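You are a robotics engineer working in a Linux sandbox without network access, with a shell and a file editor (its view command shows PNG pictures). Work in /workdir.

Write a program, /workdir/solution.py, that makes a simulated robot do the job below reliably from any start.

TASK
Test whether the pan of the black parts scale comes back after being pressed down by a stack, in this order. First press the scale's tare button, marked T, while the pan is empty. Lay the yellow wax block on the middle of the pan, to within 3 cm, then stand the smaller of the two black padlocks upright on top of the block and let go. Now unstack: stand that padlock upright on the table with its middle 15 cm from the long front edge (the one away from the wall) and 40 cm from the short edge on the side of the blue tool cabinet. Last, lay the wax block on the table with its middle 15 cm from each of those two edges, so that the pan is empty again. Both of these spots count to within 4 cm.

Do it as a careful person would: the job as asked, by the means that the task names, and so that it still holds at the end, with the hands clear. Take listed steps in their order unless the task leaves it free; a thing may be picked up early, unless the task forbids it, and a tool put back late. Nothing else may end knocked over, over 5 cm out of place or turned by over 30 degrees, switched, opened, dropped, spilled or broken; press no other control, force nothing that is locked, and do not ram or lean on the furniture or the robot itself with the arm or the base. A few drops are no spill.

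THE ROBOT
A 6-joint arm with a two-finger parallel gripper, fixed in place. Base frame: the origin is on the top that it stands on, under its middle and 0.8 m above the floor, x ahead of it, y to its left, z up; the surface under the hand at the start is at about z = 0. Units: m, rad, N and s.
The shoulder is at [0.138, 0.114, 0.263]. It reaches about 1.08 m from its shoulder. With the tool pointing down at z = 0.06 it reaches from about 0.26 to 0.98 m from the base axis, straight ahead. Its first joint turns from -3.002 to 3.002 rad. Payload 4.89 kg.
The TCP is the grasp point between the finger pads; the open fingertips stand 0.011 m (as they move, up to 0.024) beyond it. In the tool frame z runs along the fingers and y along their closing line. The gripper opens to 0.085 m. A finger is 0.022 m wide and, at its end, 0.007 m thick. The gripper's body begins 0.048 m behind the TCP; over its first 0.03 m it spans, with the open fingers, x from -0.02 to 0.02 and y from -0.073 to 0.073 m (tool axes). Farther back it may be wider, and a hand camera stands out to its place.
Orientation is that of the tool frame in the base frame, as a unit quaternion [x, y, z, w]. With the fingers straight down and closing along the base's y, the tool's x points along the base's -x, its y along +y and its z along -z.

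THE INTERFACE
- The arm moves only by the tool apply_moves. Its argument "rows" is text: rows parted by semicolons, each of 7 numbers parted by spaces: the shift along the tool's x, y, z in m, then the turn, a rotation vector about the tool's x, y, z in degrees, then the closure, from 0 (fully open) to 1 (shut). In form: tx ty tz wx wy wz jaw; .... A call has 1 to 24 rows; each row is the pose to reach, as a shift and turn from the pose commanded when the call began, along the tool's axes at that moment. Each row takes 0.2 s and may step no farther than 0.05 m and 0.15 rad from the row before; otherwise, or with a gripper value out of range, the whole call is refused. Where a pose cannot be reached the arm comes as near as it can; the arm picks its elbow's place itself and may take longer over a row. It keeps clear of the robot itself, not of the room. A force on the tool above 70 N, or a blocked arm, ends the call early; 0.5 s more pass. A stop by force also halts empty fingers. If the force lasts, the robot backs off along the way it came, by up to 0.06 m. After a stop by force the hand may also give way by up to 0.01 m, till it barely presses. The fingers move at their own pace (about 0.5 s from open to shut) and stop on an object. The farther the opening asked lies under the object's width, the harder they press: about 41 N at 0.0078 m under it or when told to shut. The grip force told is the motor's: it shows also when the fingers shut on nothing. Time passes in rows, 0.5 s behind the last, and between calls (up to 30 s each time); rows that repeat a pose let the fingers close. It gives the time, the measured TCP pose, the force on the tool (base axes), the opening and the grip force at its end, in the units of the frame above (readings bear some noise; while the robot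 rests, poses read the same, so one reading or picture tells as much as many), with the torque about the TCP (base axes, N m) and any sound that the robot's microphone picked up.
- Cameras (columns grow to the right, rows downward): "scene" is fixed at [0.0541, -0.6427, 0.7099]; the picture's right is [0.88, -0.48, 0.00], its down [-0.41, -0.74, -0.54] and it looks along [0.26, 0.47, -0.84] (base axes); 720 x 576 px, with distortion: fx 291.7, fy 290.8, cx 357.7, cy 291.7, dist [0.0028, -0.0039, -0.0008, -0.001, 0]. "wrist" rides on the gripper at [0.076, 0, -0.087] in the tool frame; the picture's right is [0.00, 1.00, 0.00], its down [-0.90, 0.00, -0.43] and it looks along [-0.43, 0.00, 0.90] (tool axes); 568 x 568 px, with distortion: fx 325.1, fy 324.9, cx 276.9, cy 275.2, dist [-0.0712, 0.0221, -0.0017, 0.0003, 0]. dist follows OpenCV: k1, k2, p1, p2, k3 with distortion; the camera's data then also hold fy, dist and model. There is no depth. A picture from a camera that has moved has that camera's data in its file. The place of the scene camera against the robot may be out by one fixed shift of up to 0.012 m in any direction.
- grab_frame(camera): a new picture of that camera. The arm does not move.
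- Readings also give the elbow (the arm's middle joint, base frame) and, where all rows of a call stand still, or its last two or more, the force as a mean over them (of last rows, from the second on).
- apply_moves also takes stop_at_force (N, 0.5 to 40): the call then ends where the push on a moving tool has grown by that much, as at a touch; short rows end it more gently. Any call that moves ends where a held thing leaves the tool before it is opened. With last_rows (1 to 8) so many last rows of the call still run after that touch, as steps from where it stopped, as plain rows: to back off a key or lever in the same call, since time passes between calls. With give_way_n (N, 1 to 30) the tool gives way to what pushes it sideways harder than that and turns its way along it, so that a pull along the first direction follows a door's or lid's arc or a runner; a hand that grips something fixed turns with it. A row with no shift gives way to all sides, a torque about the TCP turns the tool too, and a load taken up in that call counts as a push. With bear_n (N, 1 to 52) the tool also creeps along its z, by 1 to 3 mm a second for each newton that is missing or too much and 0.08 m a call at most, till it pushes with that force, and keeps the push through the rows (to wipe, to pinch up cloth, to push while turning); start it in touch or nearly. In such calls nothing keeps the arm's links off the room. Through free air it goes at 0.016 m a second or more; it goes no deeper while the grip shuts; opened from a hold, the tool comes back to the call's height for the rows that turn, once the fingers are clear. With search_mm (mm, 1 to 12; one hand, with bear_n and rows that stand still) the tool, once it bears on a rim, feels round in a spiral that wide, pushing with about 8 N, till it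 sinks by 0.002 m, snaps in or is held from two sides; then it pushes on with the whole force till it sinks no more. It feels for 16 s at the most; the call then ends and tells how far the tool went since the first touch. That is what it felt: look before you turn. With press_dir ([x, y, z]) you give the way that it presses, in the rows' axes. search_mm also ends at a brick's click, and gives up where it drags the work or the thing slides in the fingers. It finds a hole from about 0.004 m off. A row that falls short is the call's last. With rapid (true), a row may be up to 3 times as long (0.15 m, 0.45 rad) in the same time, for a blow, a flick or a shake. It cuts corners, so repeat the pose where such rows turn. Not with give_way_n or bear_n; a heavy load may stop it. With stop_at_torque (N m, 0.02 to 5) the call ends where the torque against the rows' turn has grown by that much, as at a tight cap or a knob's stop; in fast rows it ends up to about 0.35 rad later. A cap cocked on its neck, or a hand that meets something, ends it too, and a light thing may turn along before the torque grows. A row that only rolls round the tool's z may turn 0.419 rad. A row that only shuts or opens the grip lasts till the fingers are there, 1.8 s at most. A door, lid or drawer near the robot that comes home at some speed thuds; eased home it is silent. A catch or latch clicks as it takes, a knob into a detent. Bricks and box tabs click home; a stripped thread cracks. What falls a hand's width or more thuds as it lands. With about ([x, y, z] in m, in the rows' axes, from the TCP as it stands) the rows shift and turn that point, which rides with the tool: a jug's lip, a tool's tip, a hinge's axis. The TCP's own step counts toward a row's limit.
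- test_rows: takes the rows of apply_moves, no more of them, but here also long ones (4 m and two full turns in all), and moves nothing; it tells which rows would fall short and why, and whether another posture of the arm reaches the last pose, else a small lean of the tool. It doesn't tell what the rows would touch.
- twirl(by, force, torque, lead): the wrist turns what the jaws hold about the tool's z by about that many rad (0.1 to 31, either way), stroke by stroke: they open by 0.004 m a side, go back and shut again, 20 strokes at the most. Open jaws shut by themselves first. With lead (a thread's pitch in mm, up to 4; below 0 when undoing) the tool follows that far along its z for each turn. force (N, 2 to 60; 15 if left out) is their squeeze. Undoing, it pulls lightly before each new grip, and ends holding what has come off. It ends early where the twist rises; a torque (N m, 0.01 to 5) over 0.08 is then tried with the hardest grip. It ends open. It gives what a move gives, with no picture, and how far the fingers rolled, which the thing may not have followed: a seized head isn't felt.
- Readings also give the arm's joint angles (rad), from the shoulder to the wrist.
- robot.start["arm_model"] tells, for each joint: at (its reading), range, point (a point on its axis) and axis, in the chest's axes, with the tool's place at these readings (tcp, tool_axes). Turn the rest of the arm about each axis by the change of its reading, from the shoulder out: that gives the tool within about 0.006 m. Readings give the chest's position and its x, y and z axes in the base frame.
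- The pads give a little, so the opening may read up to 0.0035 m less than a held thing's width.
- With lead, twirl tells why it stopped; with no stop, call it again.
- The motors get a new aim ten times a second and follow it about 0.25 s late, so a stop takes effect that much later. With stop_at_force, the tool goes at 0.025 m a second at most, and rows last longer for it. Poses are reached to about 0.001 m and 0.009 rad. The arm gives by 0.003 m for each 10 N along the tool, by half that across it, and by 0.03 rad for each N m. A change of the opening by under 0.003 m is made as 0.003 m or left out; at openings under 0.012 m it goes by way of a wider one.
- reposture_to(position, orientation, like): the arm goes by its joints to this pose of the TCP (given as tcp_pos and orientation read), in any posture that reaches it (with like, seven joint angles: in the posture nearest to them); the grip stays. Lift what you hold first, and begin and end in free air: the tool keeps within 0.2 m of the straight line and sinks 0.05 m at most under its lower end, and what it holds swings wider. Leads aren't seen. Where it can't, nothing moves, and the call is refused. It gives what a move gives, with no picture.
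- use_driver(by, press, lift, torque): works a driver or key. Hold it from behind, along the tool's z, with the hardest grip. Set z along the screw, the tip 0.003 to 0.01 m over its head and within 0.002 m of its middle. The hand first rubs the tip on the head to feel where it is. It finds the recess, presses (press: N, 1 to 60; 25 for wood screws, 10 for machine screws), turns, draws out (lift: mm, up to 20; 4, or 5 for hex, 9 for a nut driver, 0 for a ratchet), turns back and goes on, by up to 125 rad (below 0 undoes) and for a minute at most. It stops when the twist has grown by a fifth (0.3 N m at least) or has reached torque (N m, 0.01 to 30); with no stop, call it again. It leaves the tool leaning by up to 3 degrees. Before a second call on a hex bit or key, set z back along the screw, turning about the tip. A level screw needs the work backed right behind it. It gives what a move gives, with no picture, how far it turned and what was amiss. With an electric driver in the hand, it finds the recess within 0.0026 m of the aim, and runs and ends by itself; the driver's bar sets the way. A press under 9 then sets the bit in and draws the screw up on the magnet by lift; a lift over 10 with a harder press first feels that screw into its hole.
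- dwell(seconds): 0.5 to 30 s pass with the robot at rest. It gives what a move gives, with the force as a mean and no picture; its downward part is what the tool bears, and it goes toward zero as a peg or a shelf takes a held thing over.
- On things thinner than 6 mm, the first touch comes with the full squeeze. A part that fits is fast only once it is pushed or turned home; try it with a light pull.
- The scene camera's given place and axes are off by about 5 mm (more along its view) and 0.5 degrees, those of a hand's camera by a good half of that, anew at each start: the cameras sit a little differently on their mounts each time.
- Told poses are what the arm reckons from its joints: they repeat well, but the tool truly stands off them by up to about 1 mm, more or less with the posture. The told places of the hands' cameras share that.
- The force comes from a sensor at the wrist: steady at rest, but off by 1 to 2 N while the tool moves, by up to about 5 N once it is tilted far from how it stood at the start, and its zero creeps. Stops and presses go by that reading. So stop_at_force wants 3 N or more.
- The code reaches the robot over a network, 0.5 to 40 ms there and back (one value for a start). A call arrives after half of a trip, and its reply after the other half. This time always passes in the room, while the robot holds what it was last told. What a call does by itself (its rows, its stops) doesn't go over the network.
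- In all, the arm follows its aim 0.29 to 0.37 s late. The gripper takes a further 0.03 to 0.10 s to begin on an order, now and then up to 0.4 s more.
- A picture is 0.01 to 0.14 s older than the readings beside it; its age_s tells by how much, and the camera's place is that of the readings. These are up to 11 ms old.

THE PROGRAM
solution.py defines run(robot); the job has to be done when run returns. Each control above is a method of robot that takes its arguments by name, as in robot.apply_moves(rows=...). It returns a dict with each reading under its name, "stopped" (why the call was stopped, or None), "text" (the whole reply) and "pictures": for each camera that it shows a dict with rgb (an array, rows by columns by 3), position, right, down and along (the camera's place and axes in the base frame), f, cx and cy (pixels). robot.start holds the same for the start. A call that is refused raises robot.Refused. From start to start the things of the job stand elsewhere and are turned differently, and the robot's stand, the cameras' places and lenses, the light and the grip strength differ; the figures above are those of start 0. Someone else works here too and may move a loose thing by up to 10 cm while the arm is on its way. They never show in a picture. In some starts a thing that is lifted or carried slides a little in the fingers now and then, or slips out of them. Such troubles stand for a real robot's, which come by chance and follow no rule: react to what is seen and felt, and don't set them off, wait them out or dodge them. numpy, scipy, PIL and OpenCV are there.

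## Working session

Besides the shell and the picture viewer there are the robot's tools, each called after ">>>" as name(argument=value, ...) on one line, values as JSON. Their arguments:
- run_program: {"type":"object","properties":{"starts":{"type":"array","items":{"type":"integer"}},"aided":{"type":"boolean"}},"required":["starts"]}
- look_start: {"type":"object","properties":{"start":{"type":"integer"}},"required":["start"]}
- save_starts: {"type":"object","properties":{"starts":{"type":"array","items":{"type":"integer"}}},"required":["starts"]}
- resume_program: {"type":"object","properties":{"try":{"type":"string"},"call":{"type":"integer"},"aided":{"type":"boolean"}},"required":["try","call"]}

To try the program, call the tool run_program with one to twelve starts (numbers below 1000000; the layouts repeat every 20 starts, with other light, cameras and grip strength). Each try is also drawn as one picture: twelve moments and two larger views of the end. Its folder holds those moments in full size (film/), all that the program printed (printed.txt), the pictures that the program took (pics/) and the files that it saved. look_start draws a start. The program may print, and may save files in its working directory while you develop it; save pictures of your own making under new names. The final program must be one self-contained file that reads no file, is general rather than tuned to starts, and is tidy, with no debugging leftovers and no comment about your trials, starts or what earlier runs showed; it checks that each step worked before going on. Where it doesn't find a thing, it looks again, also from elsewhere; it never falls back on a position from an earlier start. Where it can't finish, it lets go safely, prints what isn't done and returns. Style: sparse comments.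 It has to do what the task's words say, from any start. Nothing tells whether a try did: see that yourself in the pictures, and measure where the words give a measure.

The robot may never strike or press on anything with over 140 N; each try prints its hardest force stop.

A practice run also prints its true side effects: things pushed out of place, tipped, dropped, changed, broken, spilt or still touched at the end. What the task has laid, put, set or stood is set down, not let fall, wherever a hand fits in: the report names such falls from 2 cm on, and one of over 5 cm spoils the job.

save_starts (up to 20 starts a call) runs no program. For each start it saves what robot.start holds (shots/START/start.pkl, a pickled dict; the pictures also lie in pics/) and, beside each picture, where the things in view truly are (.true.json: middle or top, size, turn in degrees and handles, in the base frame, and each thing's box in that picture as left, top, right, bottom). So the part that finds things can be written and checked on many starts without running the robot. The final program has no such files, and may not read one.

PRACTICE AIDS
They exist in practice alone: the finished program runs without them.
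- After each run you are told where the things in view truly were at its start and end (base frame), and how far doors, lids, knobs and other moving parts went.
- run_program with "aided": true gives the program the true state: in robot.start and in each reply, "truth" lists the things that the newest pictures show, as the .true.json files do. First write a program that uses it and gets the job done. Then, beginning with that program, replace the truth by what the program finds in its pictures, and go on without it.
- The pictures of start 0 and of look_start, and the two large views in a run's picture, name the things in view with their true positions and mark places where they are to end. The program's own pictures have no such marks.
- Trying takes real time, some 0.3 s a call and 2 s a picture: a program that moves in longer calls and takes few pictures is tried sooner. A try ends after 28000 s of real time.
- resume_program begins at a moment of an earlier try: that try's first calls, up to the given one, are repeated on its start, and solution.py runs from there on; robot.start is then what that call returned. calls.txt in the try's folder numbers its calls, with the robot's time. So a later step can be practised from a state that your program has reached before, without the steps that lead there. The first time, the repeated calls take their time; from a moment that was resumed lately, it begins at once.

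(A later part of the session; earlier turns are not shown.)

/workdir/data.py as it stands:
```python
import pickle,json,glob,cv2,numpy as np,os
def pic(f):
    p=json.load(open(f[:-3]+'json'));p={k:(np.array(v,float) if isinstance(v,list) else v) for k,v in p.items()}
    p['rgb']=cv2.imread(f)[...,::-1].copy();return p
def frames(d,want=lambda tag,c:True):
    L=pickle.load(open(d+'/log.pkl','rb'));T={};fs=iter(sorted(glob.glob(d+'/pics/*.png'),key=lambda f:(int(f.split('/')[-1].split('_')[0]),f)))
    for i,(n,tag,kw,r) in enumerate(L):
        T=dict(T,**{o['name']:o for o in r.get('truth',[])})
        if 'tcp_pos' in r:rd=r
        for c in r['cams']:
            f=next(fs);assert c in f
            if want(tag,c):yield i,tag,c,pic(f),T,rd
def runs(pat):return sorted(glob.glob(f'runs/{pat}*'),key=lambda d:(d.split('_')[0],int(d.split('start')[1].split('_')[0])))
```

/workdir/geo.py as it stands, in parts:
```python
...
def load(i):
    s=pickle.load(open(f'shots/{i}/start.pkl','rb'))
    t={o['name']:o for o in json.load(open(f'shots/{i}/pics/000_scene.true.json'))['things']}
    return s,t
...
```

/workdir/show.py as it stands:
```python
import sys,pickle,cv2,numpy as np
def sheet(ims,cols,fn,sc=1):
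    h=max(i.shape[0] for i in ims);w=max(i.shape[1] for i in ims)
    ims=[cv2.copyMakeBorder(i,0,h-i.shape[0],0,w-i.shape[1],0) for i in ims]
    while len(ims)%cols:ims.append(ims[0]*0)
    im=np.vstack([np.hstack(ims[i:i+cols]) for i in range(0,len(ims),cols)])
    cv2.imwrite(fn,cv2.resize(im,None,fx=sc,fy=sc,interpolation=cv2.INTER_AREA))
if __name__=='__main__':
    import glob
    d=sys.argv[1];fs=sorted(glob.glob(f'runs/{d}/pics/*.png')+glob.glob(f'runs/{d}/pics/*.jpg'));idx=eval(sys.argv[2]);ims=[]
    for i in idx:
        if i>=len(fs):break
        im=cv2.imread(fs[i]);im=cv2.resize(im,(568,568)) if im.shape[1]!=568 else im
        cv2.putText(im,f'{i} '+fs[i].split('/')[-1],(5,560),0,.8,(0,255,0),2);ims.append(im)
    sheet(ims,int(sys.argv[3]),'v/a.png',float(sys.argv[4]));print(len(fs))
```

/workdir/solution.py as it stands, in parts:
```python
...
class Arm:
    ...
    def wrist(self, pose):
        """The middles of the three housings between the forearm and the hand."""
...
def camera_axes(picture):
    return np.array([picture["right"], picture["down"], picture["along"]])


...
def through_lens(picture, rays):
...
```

>>> run_program(starts=[100,101,102,103,104,105,106,107,108,109,110,111])

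```text
start 100: the program ran to its end; ended at 423 s after 208 calls; force stops 0; side effects: none; picture: runs/017_start100/film.png
truly, at the start (base frame, m): wax block middle [0.429, -0.507, 0.014], turned 43.0 degrees; parts scale pan top [0.918, -0.298, 0.018], turned -45.0 degrees; small padlock middle [0.373, 0.116, 0.017], turned -170.0 degrees; wooden table top top [0.371, 0.089, 0.0], turned -45.0 degrees; big padlock shackle middle [0.563, -0.05, 0.052], slid to 0.0001 (shut 0.0, open 0.011); big padlock middle [0.564, -0.051, 0.019], turned -37.0 degrees; twenty-four millimetre spanner middle [0.397, -0.119, 0.005], turned 136.0 degrees; small padlock shackle middle [0.374, 0.116, 0.044], slid to 0.0001 (shut 0.0, open 0.008); large lock nut middle [0.548, -0.237, 0.013], turned -45.0 degrees; washer middle [0.713, -0.172, 0.015], turned -45.0 degrees; bolt middle [0.747, -0.15, 0.023], turned -35.0 degrees; twenty-two millimetre spanner middle [0.196, 0.07, 0.004], turned -43.0 degrees; seventeen millimetre spanner middle [0.363, 0.232, 0.003], turned -64.0 degrees; small lock nut middle [0.608, -0.297, 0.012], turned -45.0 degrees; steel parts dish middle [0.735, -0.169, 0.021], turned -45.0 degrees; nineteen millimetre spanner middle [0.454, 0.259, 0.004], turned -95.0 degrees
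truly, at the end (base frame, m): wax block middle [0.616, -0.559, 0.014], turned 39.0 degrees; parts scale pan top [0.918, -0.298, 0.018], turned -45.0 degrees; small padlock middle [0.438, -0.383, 0.017], turned -65.0 degrees; wooden table top top [0.371, 0.089, 0.0], turned -45.0 degrees; wing nut middle [0.668, -0.357, 0.018], turned -45.0 degrees; small padlock shackle middle [0.437, -0.382, 0.044], slid to 0.0001 (shut 0.0, open 0.008); small lock nut middle [0.608, -0.297, 0.012], turned -45.0 degrees; large lock nut middle [0.548, -0.237, 0.013], turned -45.0 degrees; nut middle [0.743, -0.193, 0.018], turned -45.0 degrees; parts scale middle [0.905, -0.311, 0.009], turned -45.0 degrees; washer middle [0.713, -0.172, 0.015], turned -45.0 degrees
truly, parts that move: big padlock shackle slides from 0 (shut) to 11 (open) mm: 0.1 at the start, 0.1 to 0.1 on the way, 0.1 at the end; small padlock shackle slides from 0 (shut) to 8 (open) mm: 0.1 at the start, 0.1 to 0.1 on the way, 0.1 at the end; blue padlock shackle slides from 0 (shut) to 9 (open) mm: 0.1 at the start, 0.1 to 0.1 on the way, 0.1 at the end; hasp turns from 0 (shut) to 175 (open) degrees: 0 at the start, 0 to 0 on the way, 0 at the end; green padlock shackle slides from 0 (shut) to 8 (open) mm: 0.1 at the start, 0.1 to 0.1 on the way, 0.1 at the end; parts scale tare button slides from 0 (shut) to 2 (open) mm: -0 at the start, -0 to -0 on the way, -0 at the end; bench lamp switch slides from 0 (shut) to 2 (open) mm: -0 at the start, -0 to -0 on the way, -0 at the end; small padlock cylinder turns from 0 (shut) to 75 (open) degrees: -0 at the start, -0 to -0 on the way, -0 at the end
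Done.

start 101: the program ran to its end; ended at 240 s after 130 calls; force stops 0; side effects: none; picture: runs/017_start101/film.png
truly, at the start (base frame, m): wax block middle [0.753, -0.628, 0.014], turned 99.0 degrees; parts scale pan top [0.989, -0.369, 0.018], turned -45.0 degrees; small padlock middle [0.444, 0.045, 0.017], turned -170.0 degrees; wooden table top top [0.442, 0.018, 0.0], turned -45.0 degrees; big padlock shackle middle [0.634, -0.121, 0.052], slid to 0.0001 (shut 0.0, open 0.011); small padlock shackle middle [0.444, 0.045, 0.044], slid to 0.0001 (shut 0.0, open 0.008); big padlock middle [0.635, -0.122, 0.019], turned -37.0 degrees; twenty-four millimetre spanner middle [0.467, -0.19, 0.005], turned 136.0 degrees; large lock nut middle [0.619, -0.307, 0.013], turned -45.0 degrees; seventeen millimetre spanner middle [0.434, 0.162, 0.003], turned -64.0 degrees; twenty-two millimetre spanner middle [0.266, 0.0, 0.004], turned -43.0 degrees; nineteen millimetre spanner middle [0.525, 0.189, 0.004], turned -95.0 degrees; washer middle [0.784, -0.243, 0.015], turned -45.0 degrees; bolt middle [0.818, -0.22, 0.023], turned -35.0 degrees; small lock nut middle [0.679, -0.367, 0.012], turned -45.0 degrees; steel parts dish middle [0.806, -0.24, 0.021], turned -45.0 degrees
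truly, at the end (base frame, m): wax block middle [0.687, -0.634, 0.014], turned 110.0 degrees; parts scale pan top [0.989, -0.369, 0.018], turned -45.0 degrees; small padlock middle [0.508, -0.455, 0.017], turned -70.0 degrees; wooden table top top [0.442, 0.018, 0.0], turned -45.0 degrees; wing nut middle [0.739, -0.428, 0.018], turned -45.0 degrees; parts scale middle [0.976, -0.381, 0.009], turned -45.0 degrees; steel parts dish middle [0.806, -0.24, 0.021], turned -45.0 degrees; bolt middle [0.818, -0.22, 0.023], turned -35.0 degrees
truly, parts that move: big padlock shackle slides from 0 (shut) to 11 (open) mm: 0.1 at the start, 0.1 to 0.1 on the way, 0.1 at the end; small padlock shackle slides from 0 (shut) to 8 (open) mm: 0.1 at the start, 0.1 to 0.1 on the way, 0.1 at the end; blue padlock shackle slides from 0 (shut) to 9 (open) mm: 0.1 at the start, 0.1 to 0.1 on the way, 0.1 at the end; hasp turns from 0 (shut) to 175 (open) degrees: 0 at the start, 0 to 0 on the way, 0 at the end; green padlock shackle slides from 0 (shut) to 8 (open) mm: 0.1 at the start, 0.1 to 0.1 on the way, 0.1 at the end; parts scale tare button slides from 0 (shut) to 2 (open) mm: -0 at the start, -0 to -0 on the way, -0 at the end; bench lamp switch slides from 0 (shut) to 2 (open) mm: -0 at the start, -0 to -0 on the way, -0 at the end
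Done.

start 102: the program ran to its end; ended at 531 s after 271 calls; force stops 0; side effects: none; picture: runs/017_start102/film.png
truly, at the start (base frame, m): wax block middle [0.393, -0.393, 0.014], turned 116.0 degrees; parts scale pan top [0.918, -0.298, 0.018], turned -45.0 degrees; small padlock middle [0.373, 0.116, 0.017], turned -170.0 degrees; wooden table top top [0.371, 0.089, 0.0], turned -45.0 degrees; large lock nut middle [0.548, -0.237, 0.013], turned -45.0 degrees; wing nut middle [0.668, -0.357, 0.018], turned -45.0 degrees; twenty-four millimetre spanner middle [0.397, -0.119, 0.005], turned 136.0 degrees
truly, at the end (base frame, m): wax block middle [0.616, -0.562, 0.014], turned 50.0 degrees; parts scale pan top [0.918, -0.298, 0.018], turned -45.0 degrees; small padlock middle [0.44, -0.383, 0.017], turned -85.0 degrees; wooden table top top [0.371, 0.089, 0.0], turned -45.0 degrees; wing nut middle [0.668, -0.357, 0.018], turned -45.0 degrees; small padlock shackle middle [0.44, -0.383, 0.044], slid to 0.0001 (shut 0.0, open 0.008); small lock nut middle [0.608, -0.297, 0.012], turned -45.0 degrees; large lock nut middle [0.548, -0.237, 0.013], turned -45.0 degrees; parts scale middle [0.905, -0.311, 0.009], turned -45.0 degrees
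truly, parts that move: big padlock shackle slides from 0 (shut) to 11 (open) mm: 0.1 at the start, 0.1 to 0.1 on the way, 0.1 at the end; small padlock shackle slides from 0 (shut) to 8 (open) mm: 0.1 at the start, 0.1 to 0.1 on the way, 0.1 at the end; blue padlock shackle slides from 0 (shut) to 9 (open) mm: 0.1 at the start, 0.1 to 0.1 on the way, 0.1 at the end; wooden box lid turns from 0 (shut) to 105 (open) degrees: -0 at the start, -0 to -0 on the way, -0 at the end; parts scale tare button slides from 0 (shut) to 2 (open) mm: -0 at the start, -0 to -0 on the way, -0 at the end; bench lamp switch slides from 0 (shut) to 2 (open) mm: -0 at the start, -0 to -0 on the way, -0 at the end; degreaser spray trigger turns from 0 (shut) to 20 (open) degrees: -0 at the start, -0 to -0 on the way, -0 at the end; small padlock cylinder turns from 0 (shut) to 75 (open) degrees: -0 at the start, -0 to -0 on the way, -0 at the end
Done.

start 103: the program ran to its end; ended at 261 s after 132 calls; force stops 0; side effects: none; picture: runs/017_start103/film.png
truly, at the start (base frame, m): parts scale tare button middle [0.883, -0.41, 0.019], slid to -0.0 (shut 0.0, open 0.002); wax block middle [0.705, -0.6, 0.014], turned 172.0 degrees; parts scale pan top [0.918, -0.298, 0.018], turned -45.0 degrees; small padlock middle [0.373, 0.116, 0.017], turned -170.0 degrees; wooden table top top [0.371, 0.089, 0.0], turned -45.0 degrees; large lock nut middle [0.548, -0.237, 0.013], turned -45.0 degrees; small lock nut middle [0.608, -0.297, 0.012], turned -45.0 degrees; wing nut middle [0.668, -0.357, 0.018], turned -45.0 degrees; washer middle [0.713, -0.172, 0.015], turned -45.0 degrees; twenty-four millimetre spanner middle [0.397, -0.119, 0.005], turned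 136.0 degrees; big padlock shackle middle [0.563, -0.05, 0.052], slid to 0.0001 (shut 0.0, open 0.011); nut middle [0.743, -0.193, 0.018], turned -45.0 degrees; steel parts dish middle [0.735, -0.169, 0.021], turned -45.0 degrees; big padlock middle [0.564, -0.051, 0.019], turned -37.0 degrees; bolt middle [0.747, -0.15, 0.023], turned -35.0 degrees; parts scale middle [0.905, -0.311, 0.009], turned -45.0 degrees
truly, at the end (base frame, m): parts scale tare button middle [0.883, -0.41, 0.019], slid to -0.0 (shut 0.0, open 0.002); wax block middle [0.616, -0.562, 0.014], turned 169.0 degrees; small padlock middle [0.441, -0.383, 0.017], turned -85.0 degrees; wooden table top top [0.371, 0.089, 0.0], turned -45.0 degrees; small padlock shackle middle [0.441, -0.382, 0.044], slid to 0.0001 (shut 0.0, open 0.008); wing nut middle [0.668, -0.357, 0.018], turned -45.0 degrees; small lock nut middle [0.608, -0.297, 0.012], turned -45.0 degrees; parts scale middle [0.905, -0.311, 0.009], turned -45.0 degrees; steel parts dish middle [0.735, -0.169, 0.021], turned -45.0 degrees
truly, parts that move: parts scale tare button slides from 0 (shut) to 2 (open) mm: -0 at the start, -0 to 1.3 on the way, -0 at the end; big padlock shackle slides from 0 (shut) to 11 (open) mm: 0.1 at the start, 0.1 to 0.1 on the way, 0.1 at the end; small padlock shackle slides from 0 (shut) to 8 (open) mm: 0.1 at the start, 0.1 to 0.1 on the way, 0.1 at the end; blue padlock shackle slides from 0 (shut) to 9 (open) mm: 0.1 at the start, 0.1 to 0.1 on the way, 0.1 at the end; bench lamp switch slides from 0 (shut) to 2 (open) mm: -0 at the start, -0 to -0 on the way, -0 at the end
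Done.

start 104: the program ran to its end; ended at 345 s after 172 calls; force stops 0; side effects: none; picture: runs/017_start104/film.png
truly, at the start (base frame, m): parts scale tare button middle [0.919, -0.446, 0.019], slid to -0.0 (shut 0.0, open 0.002); wax block middle [0.379, -0.455, 0.014], turned 104.0 degrees; parts scale pan top [0.953, -0.334, 0.018], turned -45.0 degrees; small padlock middle [0.408, 0.08, 0.017], turned -170.0 degrees; wooden table top top [0.407, 0.053, 0.0], turned -45.0 degrees; twenty-four millimetre spanner middle [0.432, -0.155, 0.005], turned 136.0 degrees; large lock nut middle [0.583, -0.272, 0.013], turned -45.0 degrees
truly, at the end (base frame, m): wax block middle [0.652, -0.597, 0.014], turned 25.0 degrees; parts scale pan top [0.953, -0.334, 0.018], turned -45.0 degrees; small padlock middle [0.473, -0.419, 0.017], turned -75.0 degrees; wooden table top top [0.407, 0.053, 0.0], turned -45.0 degrees; small padlock shackle middle [0.473, -0.418, 0.044], slid to 0.0001 (shut 0.0, open 0.008); wing nut middle [0.704, -0.392, 0.018], turned -45.0 degrees; small lock nut middle [0.643, -0.332, 0.012], turned -45.0 degrees; parts scale middle [0.94, -0.346, 0.009], turned -45.0 degrees
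truly, parts that move: parts scale tare button slides from 0 (shut) to 2 (open) mm: -0 at the start, -0 to 0.9 on the way, -0 at the end; small padlock shackle slides from 0 (shut) to 8 (open) mm: 0.1 at the start, 0.1 to 0.1 on the way, 0.1 at the end; big padlock shackle slides from 0 (shut) to 11 (open) mm: 0.1 at the start, 0.1 to 0.1 on the way, 0.1 at the end; blue padlock shackle slides from 0 (shut) to 9 (open) mm: 0.1 at the start, 0.1 to 0.1 on the way, 0.1 at the end; bench lamp switch slides from 0 (shut) to 2 (open) mm: -0 at the start, -0 to -0 on the way, -0 at the end; small padlock cylinder turns from 0 (shut) to 75 (open) degrees: -0 at the start, -0 to -0 on the way, -0 at the end
Done.

start 105: the program ran to its end; ended at 302 s after 150 calls; force stops 0; side effects: none; picture: runs/017_start105/film.png
truly, at the start (base frame, m): parts scale tare button middle [0.919, -0.446, 0.019], slid to -0.0 (shut 0.0, open 0.002); wax block middle [0.415, -0.421, 0.014], turned 121.0 degrees; parts scale pan top [0.953, -0.333, 0.018], turned -45.0 degrees; small padlock middle [0.408, 0.081, 0.017], turned -170.0 degrees; wooden table top top [0.407, 0.053, 0.0], turned -45.0 degrees; twenty-four millimetre spanner middle [0.432, -0.155, 0.005], turned 136.0 degrees; large lock nut middle [0.583, -0.272, 0.013], turned -45.0 degrees; big padlock shackle middle [0.599, -0.086, 0.052], slid to 0.0001 (shut 0.0, open 0.011); small lock nut middle [0.644, -0.332, 0.012], turned -45.0 degrees; big padlock middle [0.599, -0.086, 0.019], turned -37.0 degrees; small padlock shackle middle [0.409, 0.081, 0.044], slid to 0.0001 (shut 0.0, open 0.008); twenty-two millimetre spanner middle [0.231, 0.035, 0.004], turned -43.0 degrees; wing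 nut middle [0.704, -0.392, 0.018], turned -45.0 degrees
truly, at the end (base frame, m): parts scale tare button middle [0.919, -0.446, 0.019], slid to -0.0 (shut 0.0, open 0.002); wax block middle [0.655, -0.593, 0.014], turned 35.0 degrees; parts scale pan top [0.953, -0.333, 0.018], turned -45.0 degrees; small padlock middle [0.473, -0.419, 0.017], turned -75.0 degrees; wooden table top top [0.407, 0.053, 0.0], turned -45.0 degrees; wing nut middle [0.704, -0.392, 0.018], turned -45.0 degrees; small padlock shackle middle [0.472, -0.418, 0.044], slid to 0.0001 (shut 0.0, open 0.008); small lock nut middle [0.644, -0.332, 0.012], turned -45.0 degrees; large lock nut middle [0.583, -0.272, 0.013], turned -45.0 degrees; nut middle [0.778, -0.229, 0.018], turned -45.0 degrees; parts scale middle [0.941, -0.346, 0.009], turned -45.0 degrees; washer middle [0.748, -0.208, 0.015], turned -45.0 degrees
truly, parts that move: parts scale tare button slides from 0 (shut) to 2 (open) mm: -0 at the start, -0 to 1.2 on the way, -0 at the end; big padlock shackle slides from 0 (shut) to 11 (open) mm: 0.1 at the start, 0.1 to 0.1 on the way, 0.1 at the end; small padlock shackle slides from 0 (shut) to 8 (open) mm: 0.1 at the start, 0.1 to 0.1 on the way, 0.1 at the end; blue padlock shackle slides from 0 (shut) to 9 (open) mm: 0.1 at the start, 0.1 to 0.1 on the way, 0.1 at the end; wooden box lid turns from 0 (shut) to 105 (open) degrees: -0 at the start, -0 to -0 on the way, -0 at the end; hasp turns from 0 (shut) to 175 (open) degrees: 0 at the start, 0 to 0 on the way, 0 at the end; green padlock shackle slides from 0 (shut) to 8 (open) mm: 0.1 at the start, 0.1 to 0.1 on the way, 0.1 at the end; bench lamp switch slides from 0 (shut) to 2 (open) mm: -0 at the start, -0 to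 -0 on the way, -0 at the end
Done.

start 106: the program ran to its end; ended at 241 s after 128 calls; force stops 0; side effects: none; picture: runs/017_start106/film.png
truly, at the start (base frame, m): wax block middle [0.407, -0.264, 0.014], turned -86.0 degrees; parts scale pan top [0.918, -0.298, 0.018], turned -45.0 degrees; small padlock middle [0.373, 0.116, 0.017], turned -170.0 degrees; wooden table top top [0.371, 0.089, 0.0], turned -45.0 degrees; small padlock shackle middle [0.374, 0.116, 0.044], slid to 0.0001 (shut 0.0, open 0.008); nineteen millimetre spanner middle [0.454, 0.259, 0.004], turned -95.0 degrees; big padlock shackle middle [0.563, -0.05, 0.052], slid to 0.0001 (shut 0.0, open 0.011); seventeen millimetre spanner middle [0.363, 0.232, 0.003], turned -64.0 degrees; big padlock middle [0.564, -0.051, 0.019], turned -37.0 degrees; bench lamp plug middle [0.875, 0.31, 0.1], turned -45.0 degrees; twenty-four millimetre spanner middle [0.397, -0.119, 0.005], turned 136.0 degrees
truly, at the end (base frame, m): wax block middle [0.614, -0.561, 0.014], turned -70.0 degrees; small padlock middle [0.437, -0.385, 0.017], turned -90.0 degrees; wooden table top top [0.371, 0.089, 0.0], turned -45.0 degrees; small padlock shackle middle [0.437, -0.384, 0.044], slid to 0.0001 (shut 0.0, open 0.008); large lock nut middle [0.548, -0.237, 0.013], turned -45.0 degrees; parts scale middle [0.905, -0.311, 0.009], turned -45.0 degrees
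truly, parts that move: small padlock shackle slides from 0 (shut) to 8 (open) mm: 0.1 at the start, 0.1 to 0.1 on the way, 0.1 at the end; big padlock shackle slides from 0 (shut) to 11 (open) mm: 0.1 at the start, 0.1 to 0.1 on the way, 0.1 at the end; blue padlock shackle slides from 0 (shut) to 9 (open) mm: 0.1 at the start, 0.1 to 0.1 on the way, 0.1 at the end; wooden box lid turns from 0 (shut) to 105 (open) degrees: -0 at the start, -0 to -0 on the way, -0 at the end; parts scale tare button slides from 0 (shut) to 2 (open) mm: -0 at the start, -0 to -0 on the way, -0 at the end; bench lamp switch slides from 0 (shut) to 2 (open) mm: -0 at the start, -0 to -0 on the way, -0 at the end
Done.

start 107: the program ran to its end; ended at 389 s after 202 calls; force stops 0; side effects: none; picture: runs/017_start107/film.png
truly, at the start (base frame, m): parts scale tare button middle [0.954, -0.482, 0.019], slid to -0.0 (shut 0.0, open 0.002); wax block middle [0.631, -0.564, 0.014], turned -1.0 degrees; parts scale pan top [0.989, -0.369, 0.018], turned -45.0 degrees; small padlock middle [0.444, 0.045, 0.017], turned -170.0 degrees; wooden table top top [0.442, 0.018, 0.0], turned -45.0 degrees; twenty-four millimetre spanner middle [0.467, -0.19, 0.005], turned 136.0 degrees; big padlock shackle middle [0.634, -0.121, 0.052], slid to 0.0001 (shut 0.0, open 0.011); large lock nut middle [0.619, -0.308, 0.013], turned -45.0 degrees; big padlock middle [0.635, -0.122, 0.019], turned -37.0 degrees; small padlock shackle middle [0.444, 0.045, 0.044], slid to 0.0001 (shut 0.0, open 0.008); small lock nut middle [0.679, -0.368, 0.012], turned -45.0 degrees; washer middle [0.783, -0.243, 0.015], turned -45.0 degrees; twenty-two millimetre spanner middle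 [0.266, 0.0, 0.004], turned -43.0 degrees; wing nut middle [0.739, -0.428, 0.018], turned -45.0 degrees; steel parts dish middle [0.806, -0.24, 0.021], turned -45.0 degrees; bolt middle [0.817, -0.221, 0.023], turned -35.0 degrees
truly, at the end (base frame, m): parts scale tare button middle [0.954, -0.482, 0.019], slid to -0.0 (shut 0.0, open 0.002); wax block middle [0.688, -0.631, 0.014], turned 0.0 degrees; small padlock middle [0.51, -0.455, 0.017], turned 10.0 degrees; wooden table top top [0.442, 0.018, 0.0], turned -45.0 degrees; small padlock shackle middle [0.51, -0.455, 0.044], slid to 0.0001 (shut 0.0, open 0.008); wing nut middle [0.739, -0.428, 0.018], turned -45.0 degrees; small lock nut middle [0.679, -0.368, 0.012], turned -45.0 degrees; large lock nut middle [0.619, -0.308, 0.013], turned -45.0 degrees; nut middle [0.813, -0.264, 0.018], turned -45.0 degrees; parts scale middle [0.976, -0.382, 0.009], turned -45.0 degrees; washer middle [0.783, -0.243, 0.015], turned -45.0 degrees; steel parts dish middle [0.806, -0.24, 0.021], turned -45.0 degrees
truly, parts that move: parts scale tare button slides from 0 (shut) to 2 (open) mm: -0 at the start, -0 to 1.4 on the way, -0 at the end; big padlock shackle slides from 0 (shut) to 11 (open) mm: 0.1 at the start, 0.1 to 0.1 on the way, 0.1 at the end; small padlock shackle slides from 0 (shut) to 8 (open) mm: 0.1 at the start, 0.1 to 0.1 on the way, 0.1 at the end; blue padlock shackle slides from 0 (shut) to 9 (open) mm: 0.1 at the start, 0.1 to 0.1 on the way, 0.1 at the end; hasp turns from 0 (shut) to 175 (open) degrees: 0 at the start, 0 to 0 on the way, 0 at the end; wooden box lid turns from 0 (shut) to 105 (open) degrees: -0 at the start, -0 to -0 on the way, -0 at the end; green padlock shackle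 slides from 0 (shut) to 8 (open) mm: 0.1 at the start, 0.1 to 0.1 on the way, 0.1 at the end; bench lamp switch slides from 0 (shut) to 2 (open) mm: -0 at the start, -0 to -0 on the way, -0 at the end
Done.

start 108: the program ran to its end; ended at 273 s after 137 calls; force stops 0; side effects: none; picture: runs/017_start108/film.png
truly, at the start (base frame, m): wax block middle [0.571, -0.471, 0.014], turned -128.0 degrees; parts scale pan top [0.989, -0.369, 0.018], turned -45.0 degrees; small padlock middle [0.444, 0.045, 0.017], turned -170.0 degrees; wooden table top top [0.442, 0.018, 0.0], turned -45.0 degrees; big padlock shackle middle [0.634, -0.121, 0.052], slid to 0.0001 (shut 0.0, open 0.011); big padlock middle [0.635, -0.122, 0.019], turned -37.0 degrees; large lock nut middle [0.619, -0.307, 0.013], turned -45.0 degrees; twenty-four millimetre spanner middle [0.467, -0.19, 0.005], turned 136.0 degrees; washer middle [0.784, -0.243, 0.015], turned -45.0 degrees; small lock nut middle [0.679, -0.367, 0.012], turned -45.0 degrees; bolt middle [0.818, -0.22, 0.023], turned -35.0 degrees; steel parts dish middle [0.806, -0.24, 0.021], turned -45.0 degrees; nut middle [0.813, -0.264, 0.018], turned -45.0 degrees; wing nut middle [0.739, -0.428, 0.018], turned -45.0 degrees; small padlock shackle middle [0.444, 0.045, 0.044], slid to 0.0001 (shut 0.0, open 0.008)
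truly, at the end (base frame, m): wax block middle [0.688, -0.633, 0.014], turned -175.0 degrees; parts scale pan top [0.989, -0.369, 0.018], turned -45.0 degrees; small padlock middle [0.51, -0.455, 0.017], turned -70.0 degrees; wooden table top top [0.442, 0.018, 0.0], turned -45.0 degrees; wing nut middle [0.739, -0.428, 0.018], turned -45.0 degrees; small lock nut middle [0.679, -0.367, 0.012], turned -45.0 degrees; parts scale middle [0.976, -0.381, 0.009], turned -45.0 degrees
truly, parts that move: big padlock shackle slides from 0 (shut) to 11 (open) mm: 0.1 at the start, 0.1 to 0.1 on the way, 0.1 at the end; small padlock shackle slides from 0 (shut) to 8 (open) mm: 0.1 at the start, 0.1 to 0.1 on the way, 0.1 at the end; blue padlock shackle slides from 0 (shut) to 9 (open) mm: 0.1 at the start, 0.1 to 0.1 on the way, 0.1 at the end; hasp turns from 0 (shut) to 175 (open) degrees: 0 at the start, 0 to 0 on the way, 0 at the end; green padlock shackle slides from 0 (shut) to 8 (open) mm: 0.1 at the start, 0.1 to 0.1 on the way, 0.1 at the end; parts scale tare button slides from 0 (shut) to 2 (open) mm: -0 at the start, -0 to -0 on the way, -0 at the end; bench lamp switch slides from 0 (shut) to 2 (open) mm: -0 at the start, -0 to -0 on the way, -0 at the end
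Done.

start 109: the program ran to its end; ended at 240 s after 127 calls; force stops 0; side effects: none; picture: runs/017_start109/film.png
truly, at the start (base frame, m): parts scale tare button middle [0.883, -0.411, 0.019], slid to -0.0 (shut 0.0, open 0.002); wax block middle [0.653, -0.484, 0.014], turned -62.0 degrees; parts scale pan top [0.918, -0.298, 0.018], turned -45.0 degrees; small padlock middle [0.373, 0.116, 0.017], turned -170.0 degrees; wooden table top top [0.371, 0.088, 0.0], turned -45.0 degrees; large lock nut middle [0.548, -0.237, 0.013], turned -45.0 degrees; small lock nut middle [0.608, -0.297, 0.012], turned -45.0 degrees; wing nut middle [0.668, -0.357, 0.018], turned -45.0 degrees; big padlock shackle middle [0.563, -0.051, 0.052], slid to 0.0001 (shut 0.0, open 0.011); washer middle [0.713, -0.173, 0.015], turned -45.0 degrees; nut middle [0.742, -0.194, 0.018], turned -45.0 degrees; steel parts dish middle [0.735, -0.17, 0.021], turned -45.0 degrees; big padlock middle [0.564, -0.051, 0.019], turned -37.0 degrees; bolt middle [0.747, -0.15, 0.023], turned -35.0 degrees; twenty-four millimetre spanner middle [0.397, -0.12, 0.005], turned 136.0 degrees; parts scale middle [0.905, -0.311, 0.009], turned -45.0 degrees
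truly, at the end (base frame, m): wax block middle [0.618, -0.56, 0.014], turned -70.0 degrees; small padlock middle [0.441, -0.382, 0.017], turned -85.0 degrees; wooden table top top [0.371, 0.088, 0.0], turned -45.0 degrees; wing nut middle [0.668, -0.357, 0.018], turned -45.0 degrees; small padlock shackle middle [0.441, -0.382, 0.044], slid to 0.0001 (shut 0.0, open 0.008); large lock nut middle [0.548, -0.237, 0.013], turned -45.0 degrees; parts scale middle [0.905, -0.311, 0.009], turned -45.0 degrees
truly, parts that move: parts scale tare button slides from 0 (shut) to 2 (open) mm: -0 at the start, -0 to 1.1 on the way, -0 at the end; big padlock shackle slides from 0 (shut) to 11 (open) mm: 0.1 at the start, 0.1 to 0.1 on the way, 0.1 at the end; small padlock shackle slides from 0 (shut) to 8 (open) mm: 0.1 at the start, 0.1 to 0.1 on the way, 0.1 at the end; blue padlock shackle slides from 0 (shut) to 9 (open) mm: 0.1 at the start, 0.1 to 0.1 on the way, 0.1 at the end; bench lamp switch slides from 0 (shut) to 2 (open) mm: -0 at the start, -0 to -0 on the way, -0 at the end
Done.

start 110: the program ran to its end; ended at 332 s after 171 calls; force stops 0; side effects: none; picture: runs/017_start110/film.png
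truly, at the start (base frame, m): parts scale tare button middle [0.883, -0.41, 0.019], slid to -0.0 (shut 0.0, open 0.002); wax block middle [0.617, -0.588, 0.014], turned 12.0 degrees; parts scale pan top [0.918, -0.298, 0.018], turned -45.0 degrees; small padlock middle [0.373, 0.116, 0.017], turned -170.0 degrees; wooden table top top [0.371, 0.089, 0.0], turned -45.0 degrees; big padlock shackle middle [0.563, -0.05, 0.052], slid to 0.0001 (shut 0.0, open 0.011); big padlock middle [0.564, -0.051, 0.019], turned -37.0 degrees; small padlock shackle middle [0.374, 0.116, 0.044], slid to 0.0001 (shut 0.0, open 0.008); twenty-four millimetre spanner middle [0.397, -0.119, 0.005], turned 136.0 degrees; large lock nut middle [0.548, -0.237, 0.013], turned -45.0 degrees; washer middle [0.713, -0.172, 0.015], turned -45.0 degrees; bolt middle [0.747, -0.15, 0.023], turned -35.0 degrees; nineteen millimetre spanner middle [0.454, 0.259, 0.004], turned -95.0 degrees; seventeen millimetre spanner middle [0.363, 0.232, 0.003], turned -64.0 degrees; steel parts dish middle [0.735, -0.169, 0.021], turned -45.0 degrees; nut middle [0.743, -0.193, 0.018], turned -45.0 degrees
truly, at the end (base frame, m): parts scale tare button middle [0.883, -0.41, 0.019], slid to -0.0 (shut 0.0, open 0.002); wax block middle [0.616, -0.557, 0.014], turned 4.0 degrees; parts scale pan top [0.918, -0.298, 0.018], turned -45.0 degrees; small padlock middle [0.438, -0.382, 0.017], turned -69.0 degrees; wooden table top top [0.371, 0.089, 0.0], turned -45.0 degrees; wing nut middle [0.668, -0.357, 0.018], turned -45.0 degrees; small padlock shackle middle [0.438, -0.381, 0.044], slid to 0.0001 (shut 0.0, open 0.008); small lock nut middle [0.608, -0.297, 0.012], turned -45.0 degrees; large lock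 nut middle [0.548, -0.237, 0.013], turned -45.0 degrees; parts scale middle [0.905, -0.311, 0.009], turned -45.0 degrees; nut middle [0.743, -0.193, 0.018], turned -45.0 degrees; washer middle [0.713, -0.172, 0.015], turned -45.0 degrees; steel parts dish middle [0.735, -0.169, 0.021], turned -45.0 degrees; bolt middle [0.747, -0.15, 0.023], turned -35.0 degrees
truly, parts that move: parts scale tare button slides from 0 (shut) to 2 (open) mm: -0 at the start, -0 to 1.3 on the way, -0 at the end; big padlock shackle slides from 0 (shut) to 11 (open) mm: 0.1 at the start, 0.1 to 0.1 on the way, 0.1 at the end; small padlock shackle slides from 0 (shut) to 8 (open) mm: 0.1 at the start, 0.1 to 0.1 on the way, 0.1 at the end; blue padlock shackle slides from 0 (shut) to 9 (open) mm: 0.1 at the start, 0.1 to 0.1 on the way, 0.1 at the end; bench lamp switch slides from 0 (shut) to 2 (open) mm: -0 at the start, -0 to -0 on the way, -0 at the end; small padlock cylinder turns from 0 (shut) to 75 (open) degrees: -0 at the start, -0 to -0 on the way, -0 at the end
Done.

start 111: the program ran to its end; ended at 275 s after 137 calls; force stops 0; side effects: none; picture: runs/017_start111/film.png
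truly, at the start (base frame, m): wax block middle [0.514, -0.479, 0.014], turned -118.0 degrees; parts scale pan top [0.953, -0.333, 0.018], turned -45.0 degrees; small padlock middle [0.408, 0.081, 0.017], turned -170.0 degrees; wooden table top top [0.407, 0.053, 0.0], turned -45.0 degrees; big padlock shackle middle [0.599, -0.086, 0.052], slid to 0.0001 (shut 0.0, open 0.011); big padlock middle [0.599, -0.086, 0.019], turned -37.0 degrees; small padlock shackle middle [0.409, 0.081, 0.044], slid to 0.0001 (shut 0.0, open 0.008); nineteen millimetre spanner middle [0.489, 0.224, 0.004], turned -95.0 degrees; seventeen millimetre spanner middle [0.399, 0.197, 0.003], turned -64.0 degrees; bolt middle [0.782, -0.185, 0.023], turned -35.0 degrees; bench lamp plug middle [0.911, 0.275, 0.1], turned -45.0 degrees; washer middle [0.748, -0.208, 0.015], turned -45.0 degrees; twenty-four millimetre spanner middle [0.432, -0.155, 0.005], turned 136.0 degrees; steel parts dish middle [0.771, -0.205, 0.021], turned -45.0 degrees; nut middle [0.778, -0.229, 0.018], turned -45.0 degrees; bench lamp cord middle [0.971, 0.081, 0.008]
truly, at the end (base frame, m): wax block middle [0.652, -0.595, 0.014], turned -155.0 degrees; parts scale pan top [0.953, -0.333, 0.018], turned -45.0 degrees; small padlock middle [0.475, -0.419, 0.017], turned -75.0 degrees; wooden table top top [0.407, 0.053, 0.0], turned -45.0 degrees; small padlock shackle middle [0.475, -0.418, 0.044], slid to 0.0001 (shut 0.0, open 0.008); wing nut middle [0.704, -0.392, 0.018], turned -45.0 degrees; small lock nut middle [0.644, -0.332, 0.012], turned -45.0 degrees; large lock nut middle [0.583, -0.272, 0.013], turned -45.0 degrees; nut middle [0.778, -0.229, 0.018], turned -45.0 degrees; parts scale middle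 [0.941, -0.346, 0.009], turned -45.0 degrees; washer middle [0.748, -0.208, 0.015], turned -45.0 degrees
truly, parts that move: big padlock shackle slides from 0 (shut) to 11 (open) mm: 0.1 at the start, 0.1 to 0.1 on the way, 0.1 at the end; small padlock shackle slides from 0 (shut) to 8 (open) mm: 0.1 at the start, 0.1 to 0.1 on the way, 0.1 at the end; blue padlock shackle slides from 0 (shut) to 9 (open) mm: 0.1 at the start, 0.1 to 0.1 on the way, 0.1 at the end; hasp turns from 0 (shut) to 175 (open) degrees: 0 at the start, 0 to 0 on the way, 0 at the end; green padlock shackle slides from 0 (shut) to 8 (open) mm: 0.1 at the start, 0.1 to 0.1 on the way, 0.1 at the end; parts scale tare button slides from 0 (shut) to 2 (open) mm: -0 at the start, -0 to -0 on the way, -0 at the end; bench lamp switch slides from 0 (shut) to 2 (open) mm: -0 at the start, -0 to -0 on the way, -0 at the end
Done.
```

```bash
cd /workdir && cat > ver.py <<'EOF'
import sys,glob,json,cv2,numpy as np
from show import sheet
from data import pic
from solution import through_lens,camera_axes
def check(prefix,R):
    ims=[]
    for s,(c,w,p) in R.items():
        c=np.array(c);pan=np.r_[c+[.547,-.387],.018]
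        fs=sorted(glob.glob(f'runs/{prefix}_start{s}/pics/*wrist.png'),key=lambda f:int(f.split('/')[-1].split('_')[0]))
        E=[np.array(json.load(open(f[:-3]+'json'))['position']) for f in fs]
        ks=[k for k,e in enumerate(E) if np.hypot(*(e-pan)[:2])<.03 and abs(e[2]-.281)<.011]
        print(s,'wax off %.0f mm'%(1000*np.hypot(*(c+[.244,-.647]-w))),'padlock off %.0f mm'%(1000*np.hypot(*(c+[.067,-.470]-p))),'stack pictures',ks)
        P=pic(fs[ks[-1]+1]);pr=lambda q:through_lens(P,(q-P['position'])@camera_axes(P).T)
        im=np.ascontiguousarray(P['rgb'][...,::-1]);a=np.linspace(0,6.3,40);ring=pr(pan+np.c_[.03*np.cos(a),.03*np.sin(a),0*a+.028])
        cv2.polylines(im,[ring.astype(np.int32)],True,(0,255,0),1);x,y=pr(pan).astype(int)
        im=cv2.copyMakeBorder(im,200,200,200,200,0)[y+40:y+360,x+40:x+360].copy();cv2.putText(im,str(s),(5,22),0,.7,(0,255,0),2);ims.append(im)
    sheet(ims,4,'v/a.png',1)
EOF
python - <<'EOF'
from ver import check
A,B,C=(.371,.089),(.407,.053),(.442,.018)
check('017',{100:(A,(.616,-.559),(.438,-.383)),101:(C,(.687,-.634),(.508,-.455)),102:(A,(.616,-.562),(.44,-.383)),103:(A,(.616,-.562),(.441,-.383)),104:(B,(.652,-.597),(.473,-.419)),105:(B,(.655,-.593),(.473,-.419)),106:(A,(.614,-.561),(.437,-.385)),107:(C,(.688,-.631),(.51,-.455)),109:(A,(.618,-.56),(.441,-.382)),108:(C,(.688,-.633),(.51,-.455)),110:(A,(.616,-.557),(.438,-.382)),111:(B,(.652,-.595),(.475,-.419))})
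EOF
```

```text
100 wax off 1 mm padlock off 2 mm stack pictures [39, 43]
101 wax off 5 mm padlock off 3 mm stack pictures [28, 32]
102 wax off 4 mm padlock off 3 mm stack pictures [68, 72]
103 wax off 4 mm padlock off 4 mm stack pictures [27, 31]
104 wax off 3 mm padlock off 2 mm stack pictures [39, 43]
105 wax off 4 mm padlock off 2 mm stack pictures [30, 34]
106 wax off 3 mm padlock off 4 mm stack pictures [27, 31]
107 wax off 3 mm padlock off 3 mm stack pictures [47, 51, 60]
109 wax off 4 mm padlock off 3 mm stack pictures [27, 31]
108 wax off 4 mm padlock off 3 mm stack pictures [30, 34]
110 wax off 1 mm padlock off 1 mm stack pictures [27, 31]
111 wax off 1 mm padlock off 2 mm stack pictures [30, 34]
```

View /workdir/v/a.png

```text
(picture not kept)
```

View /workdir/runs/017_start102/film.png

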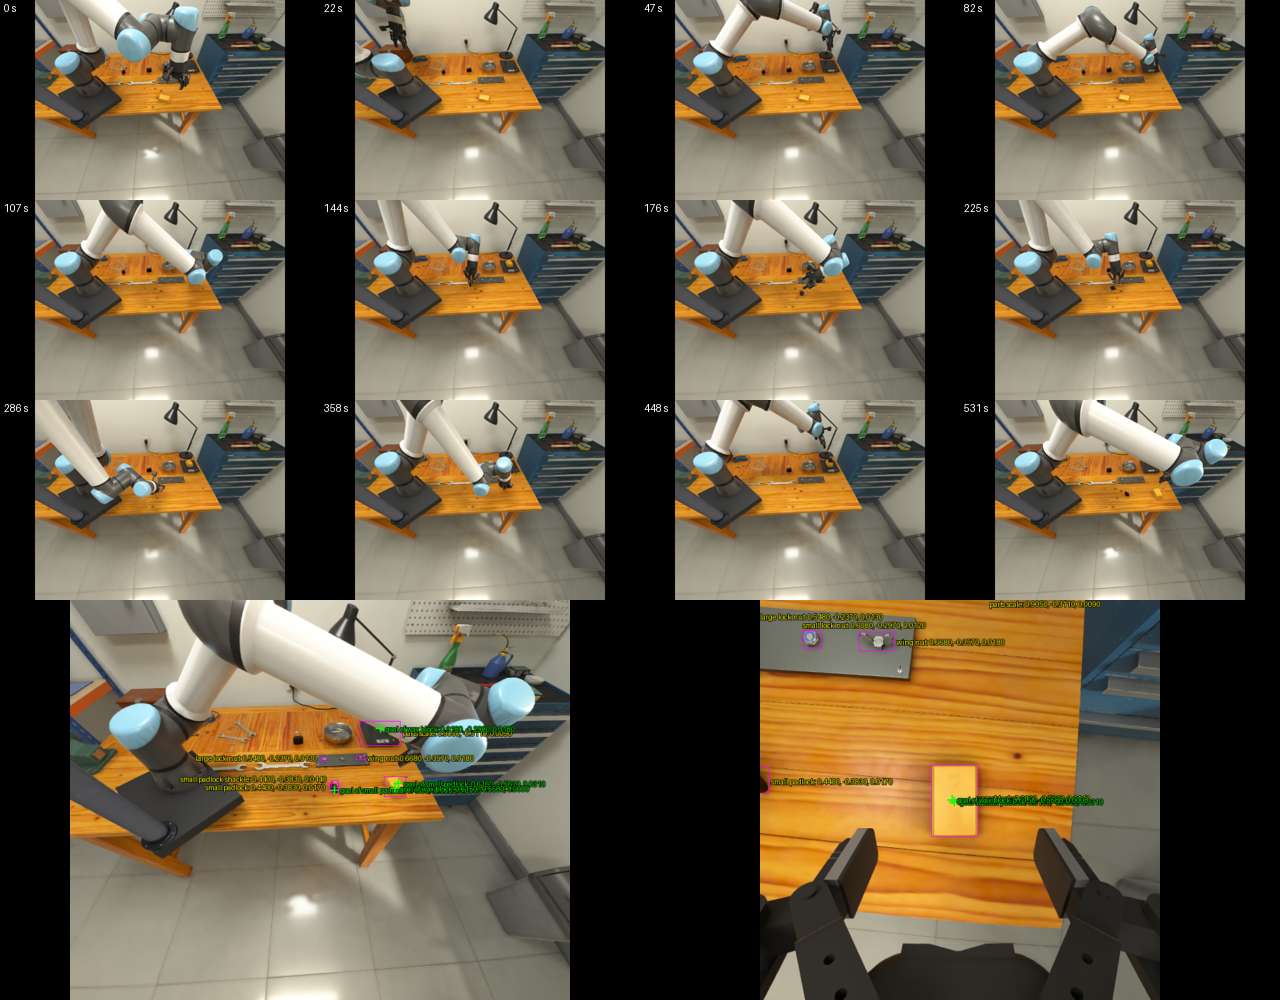

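```bash
cd /workdir && python ms.py "[('017_start107',[48,52])]" 2 0.6 && sh build.sh src/trace.py
```

```text
(no output)
```

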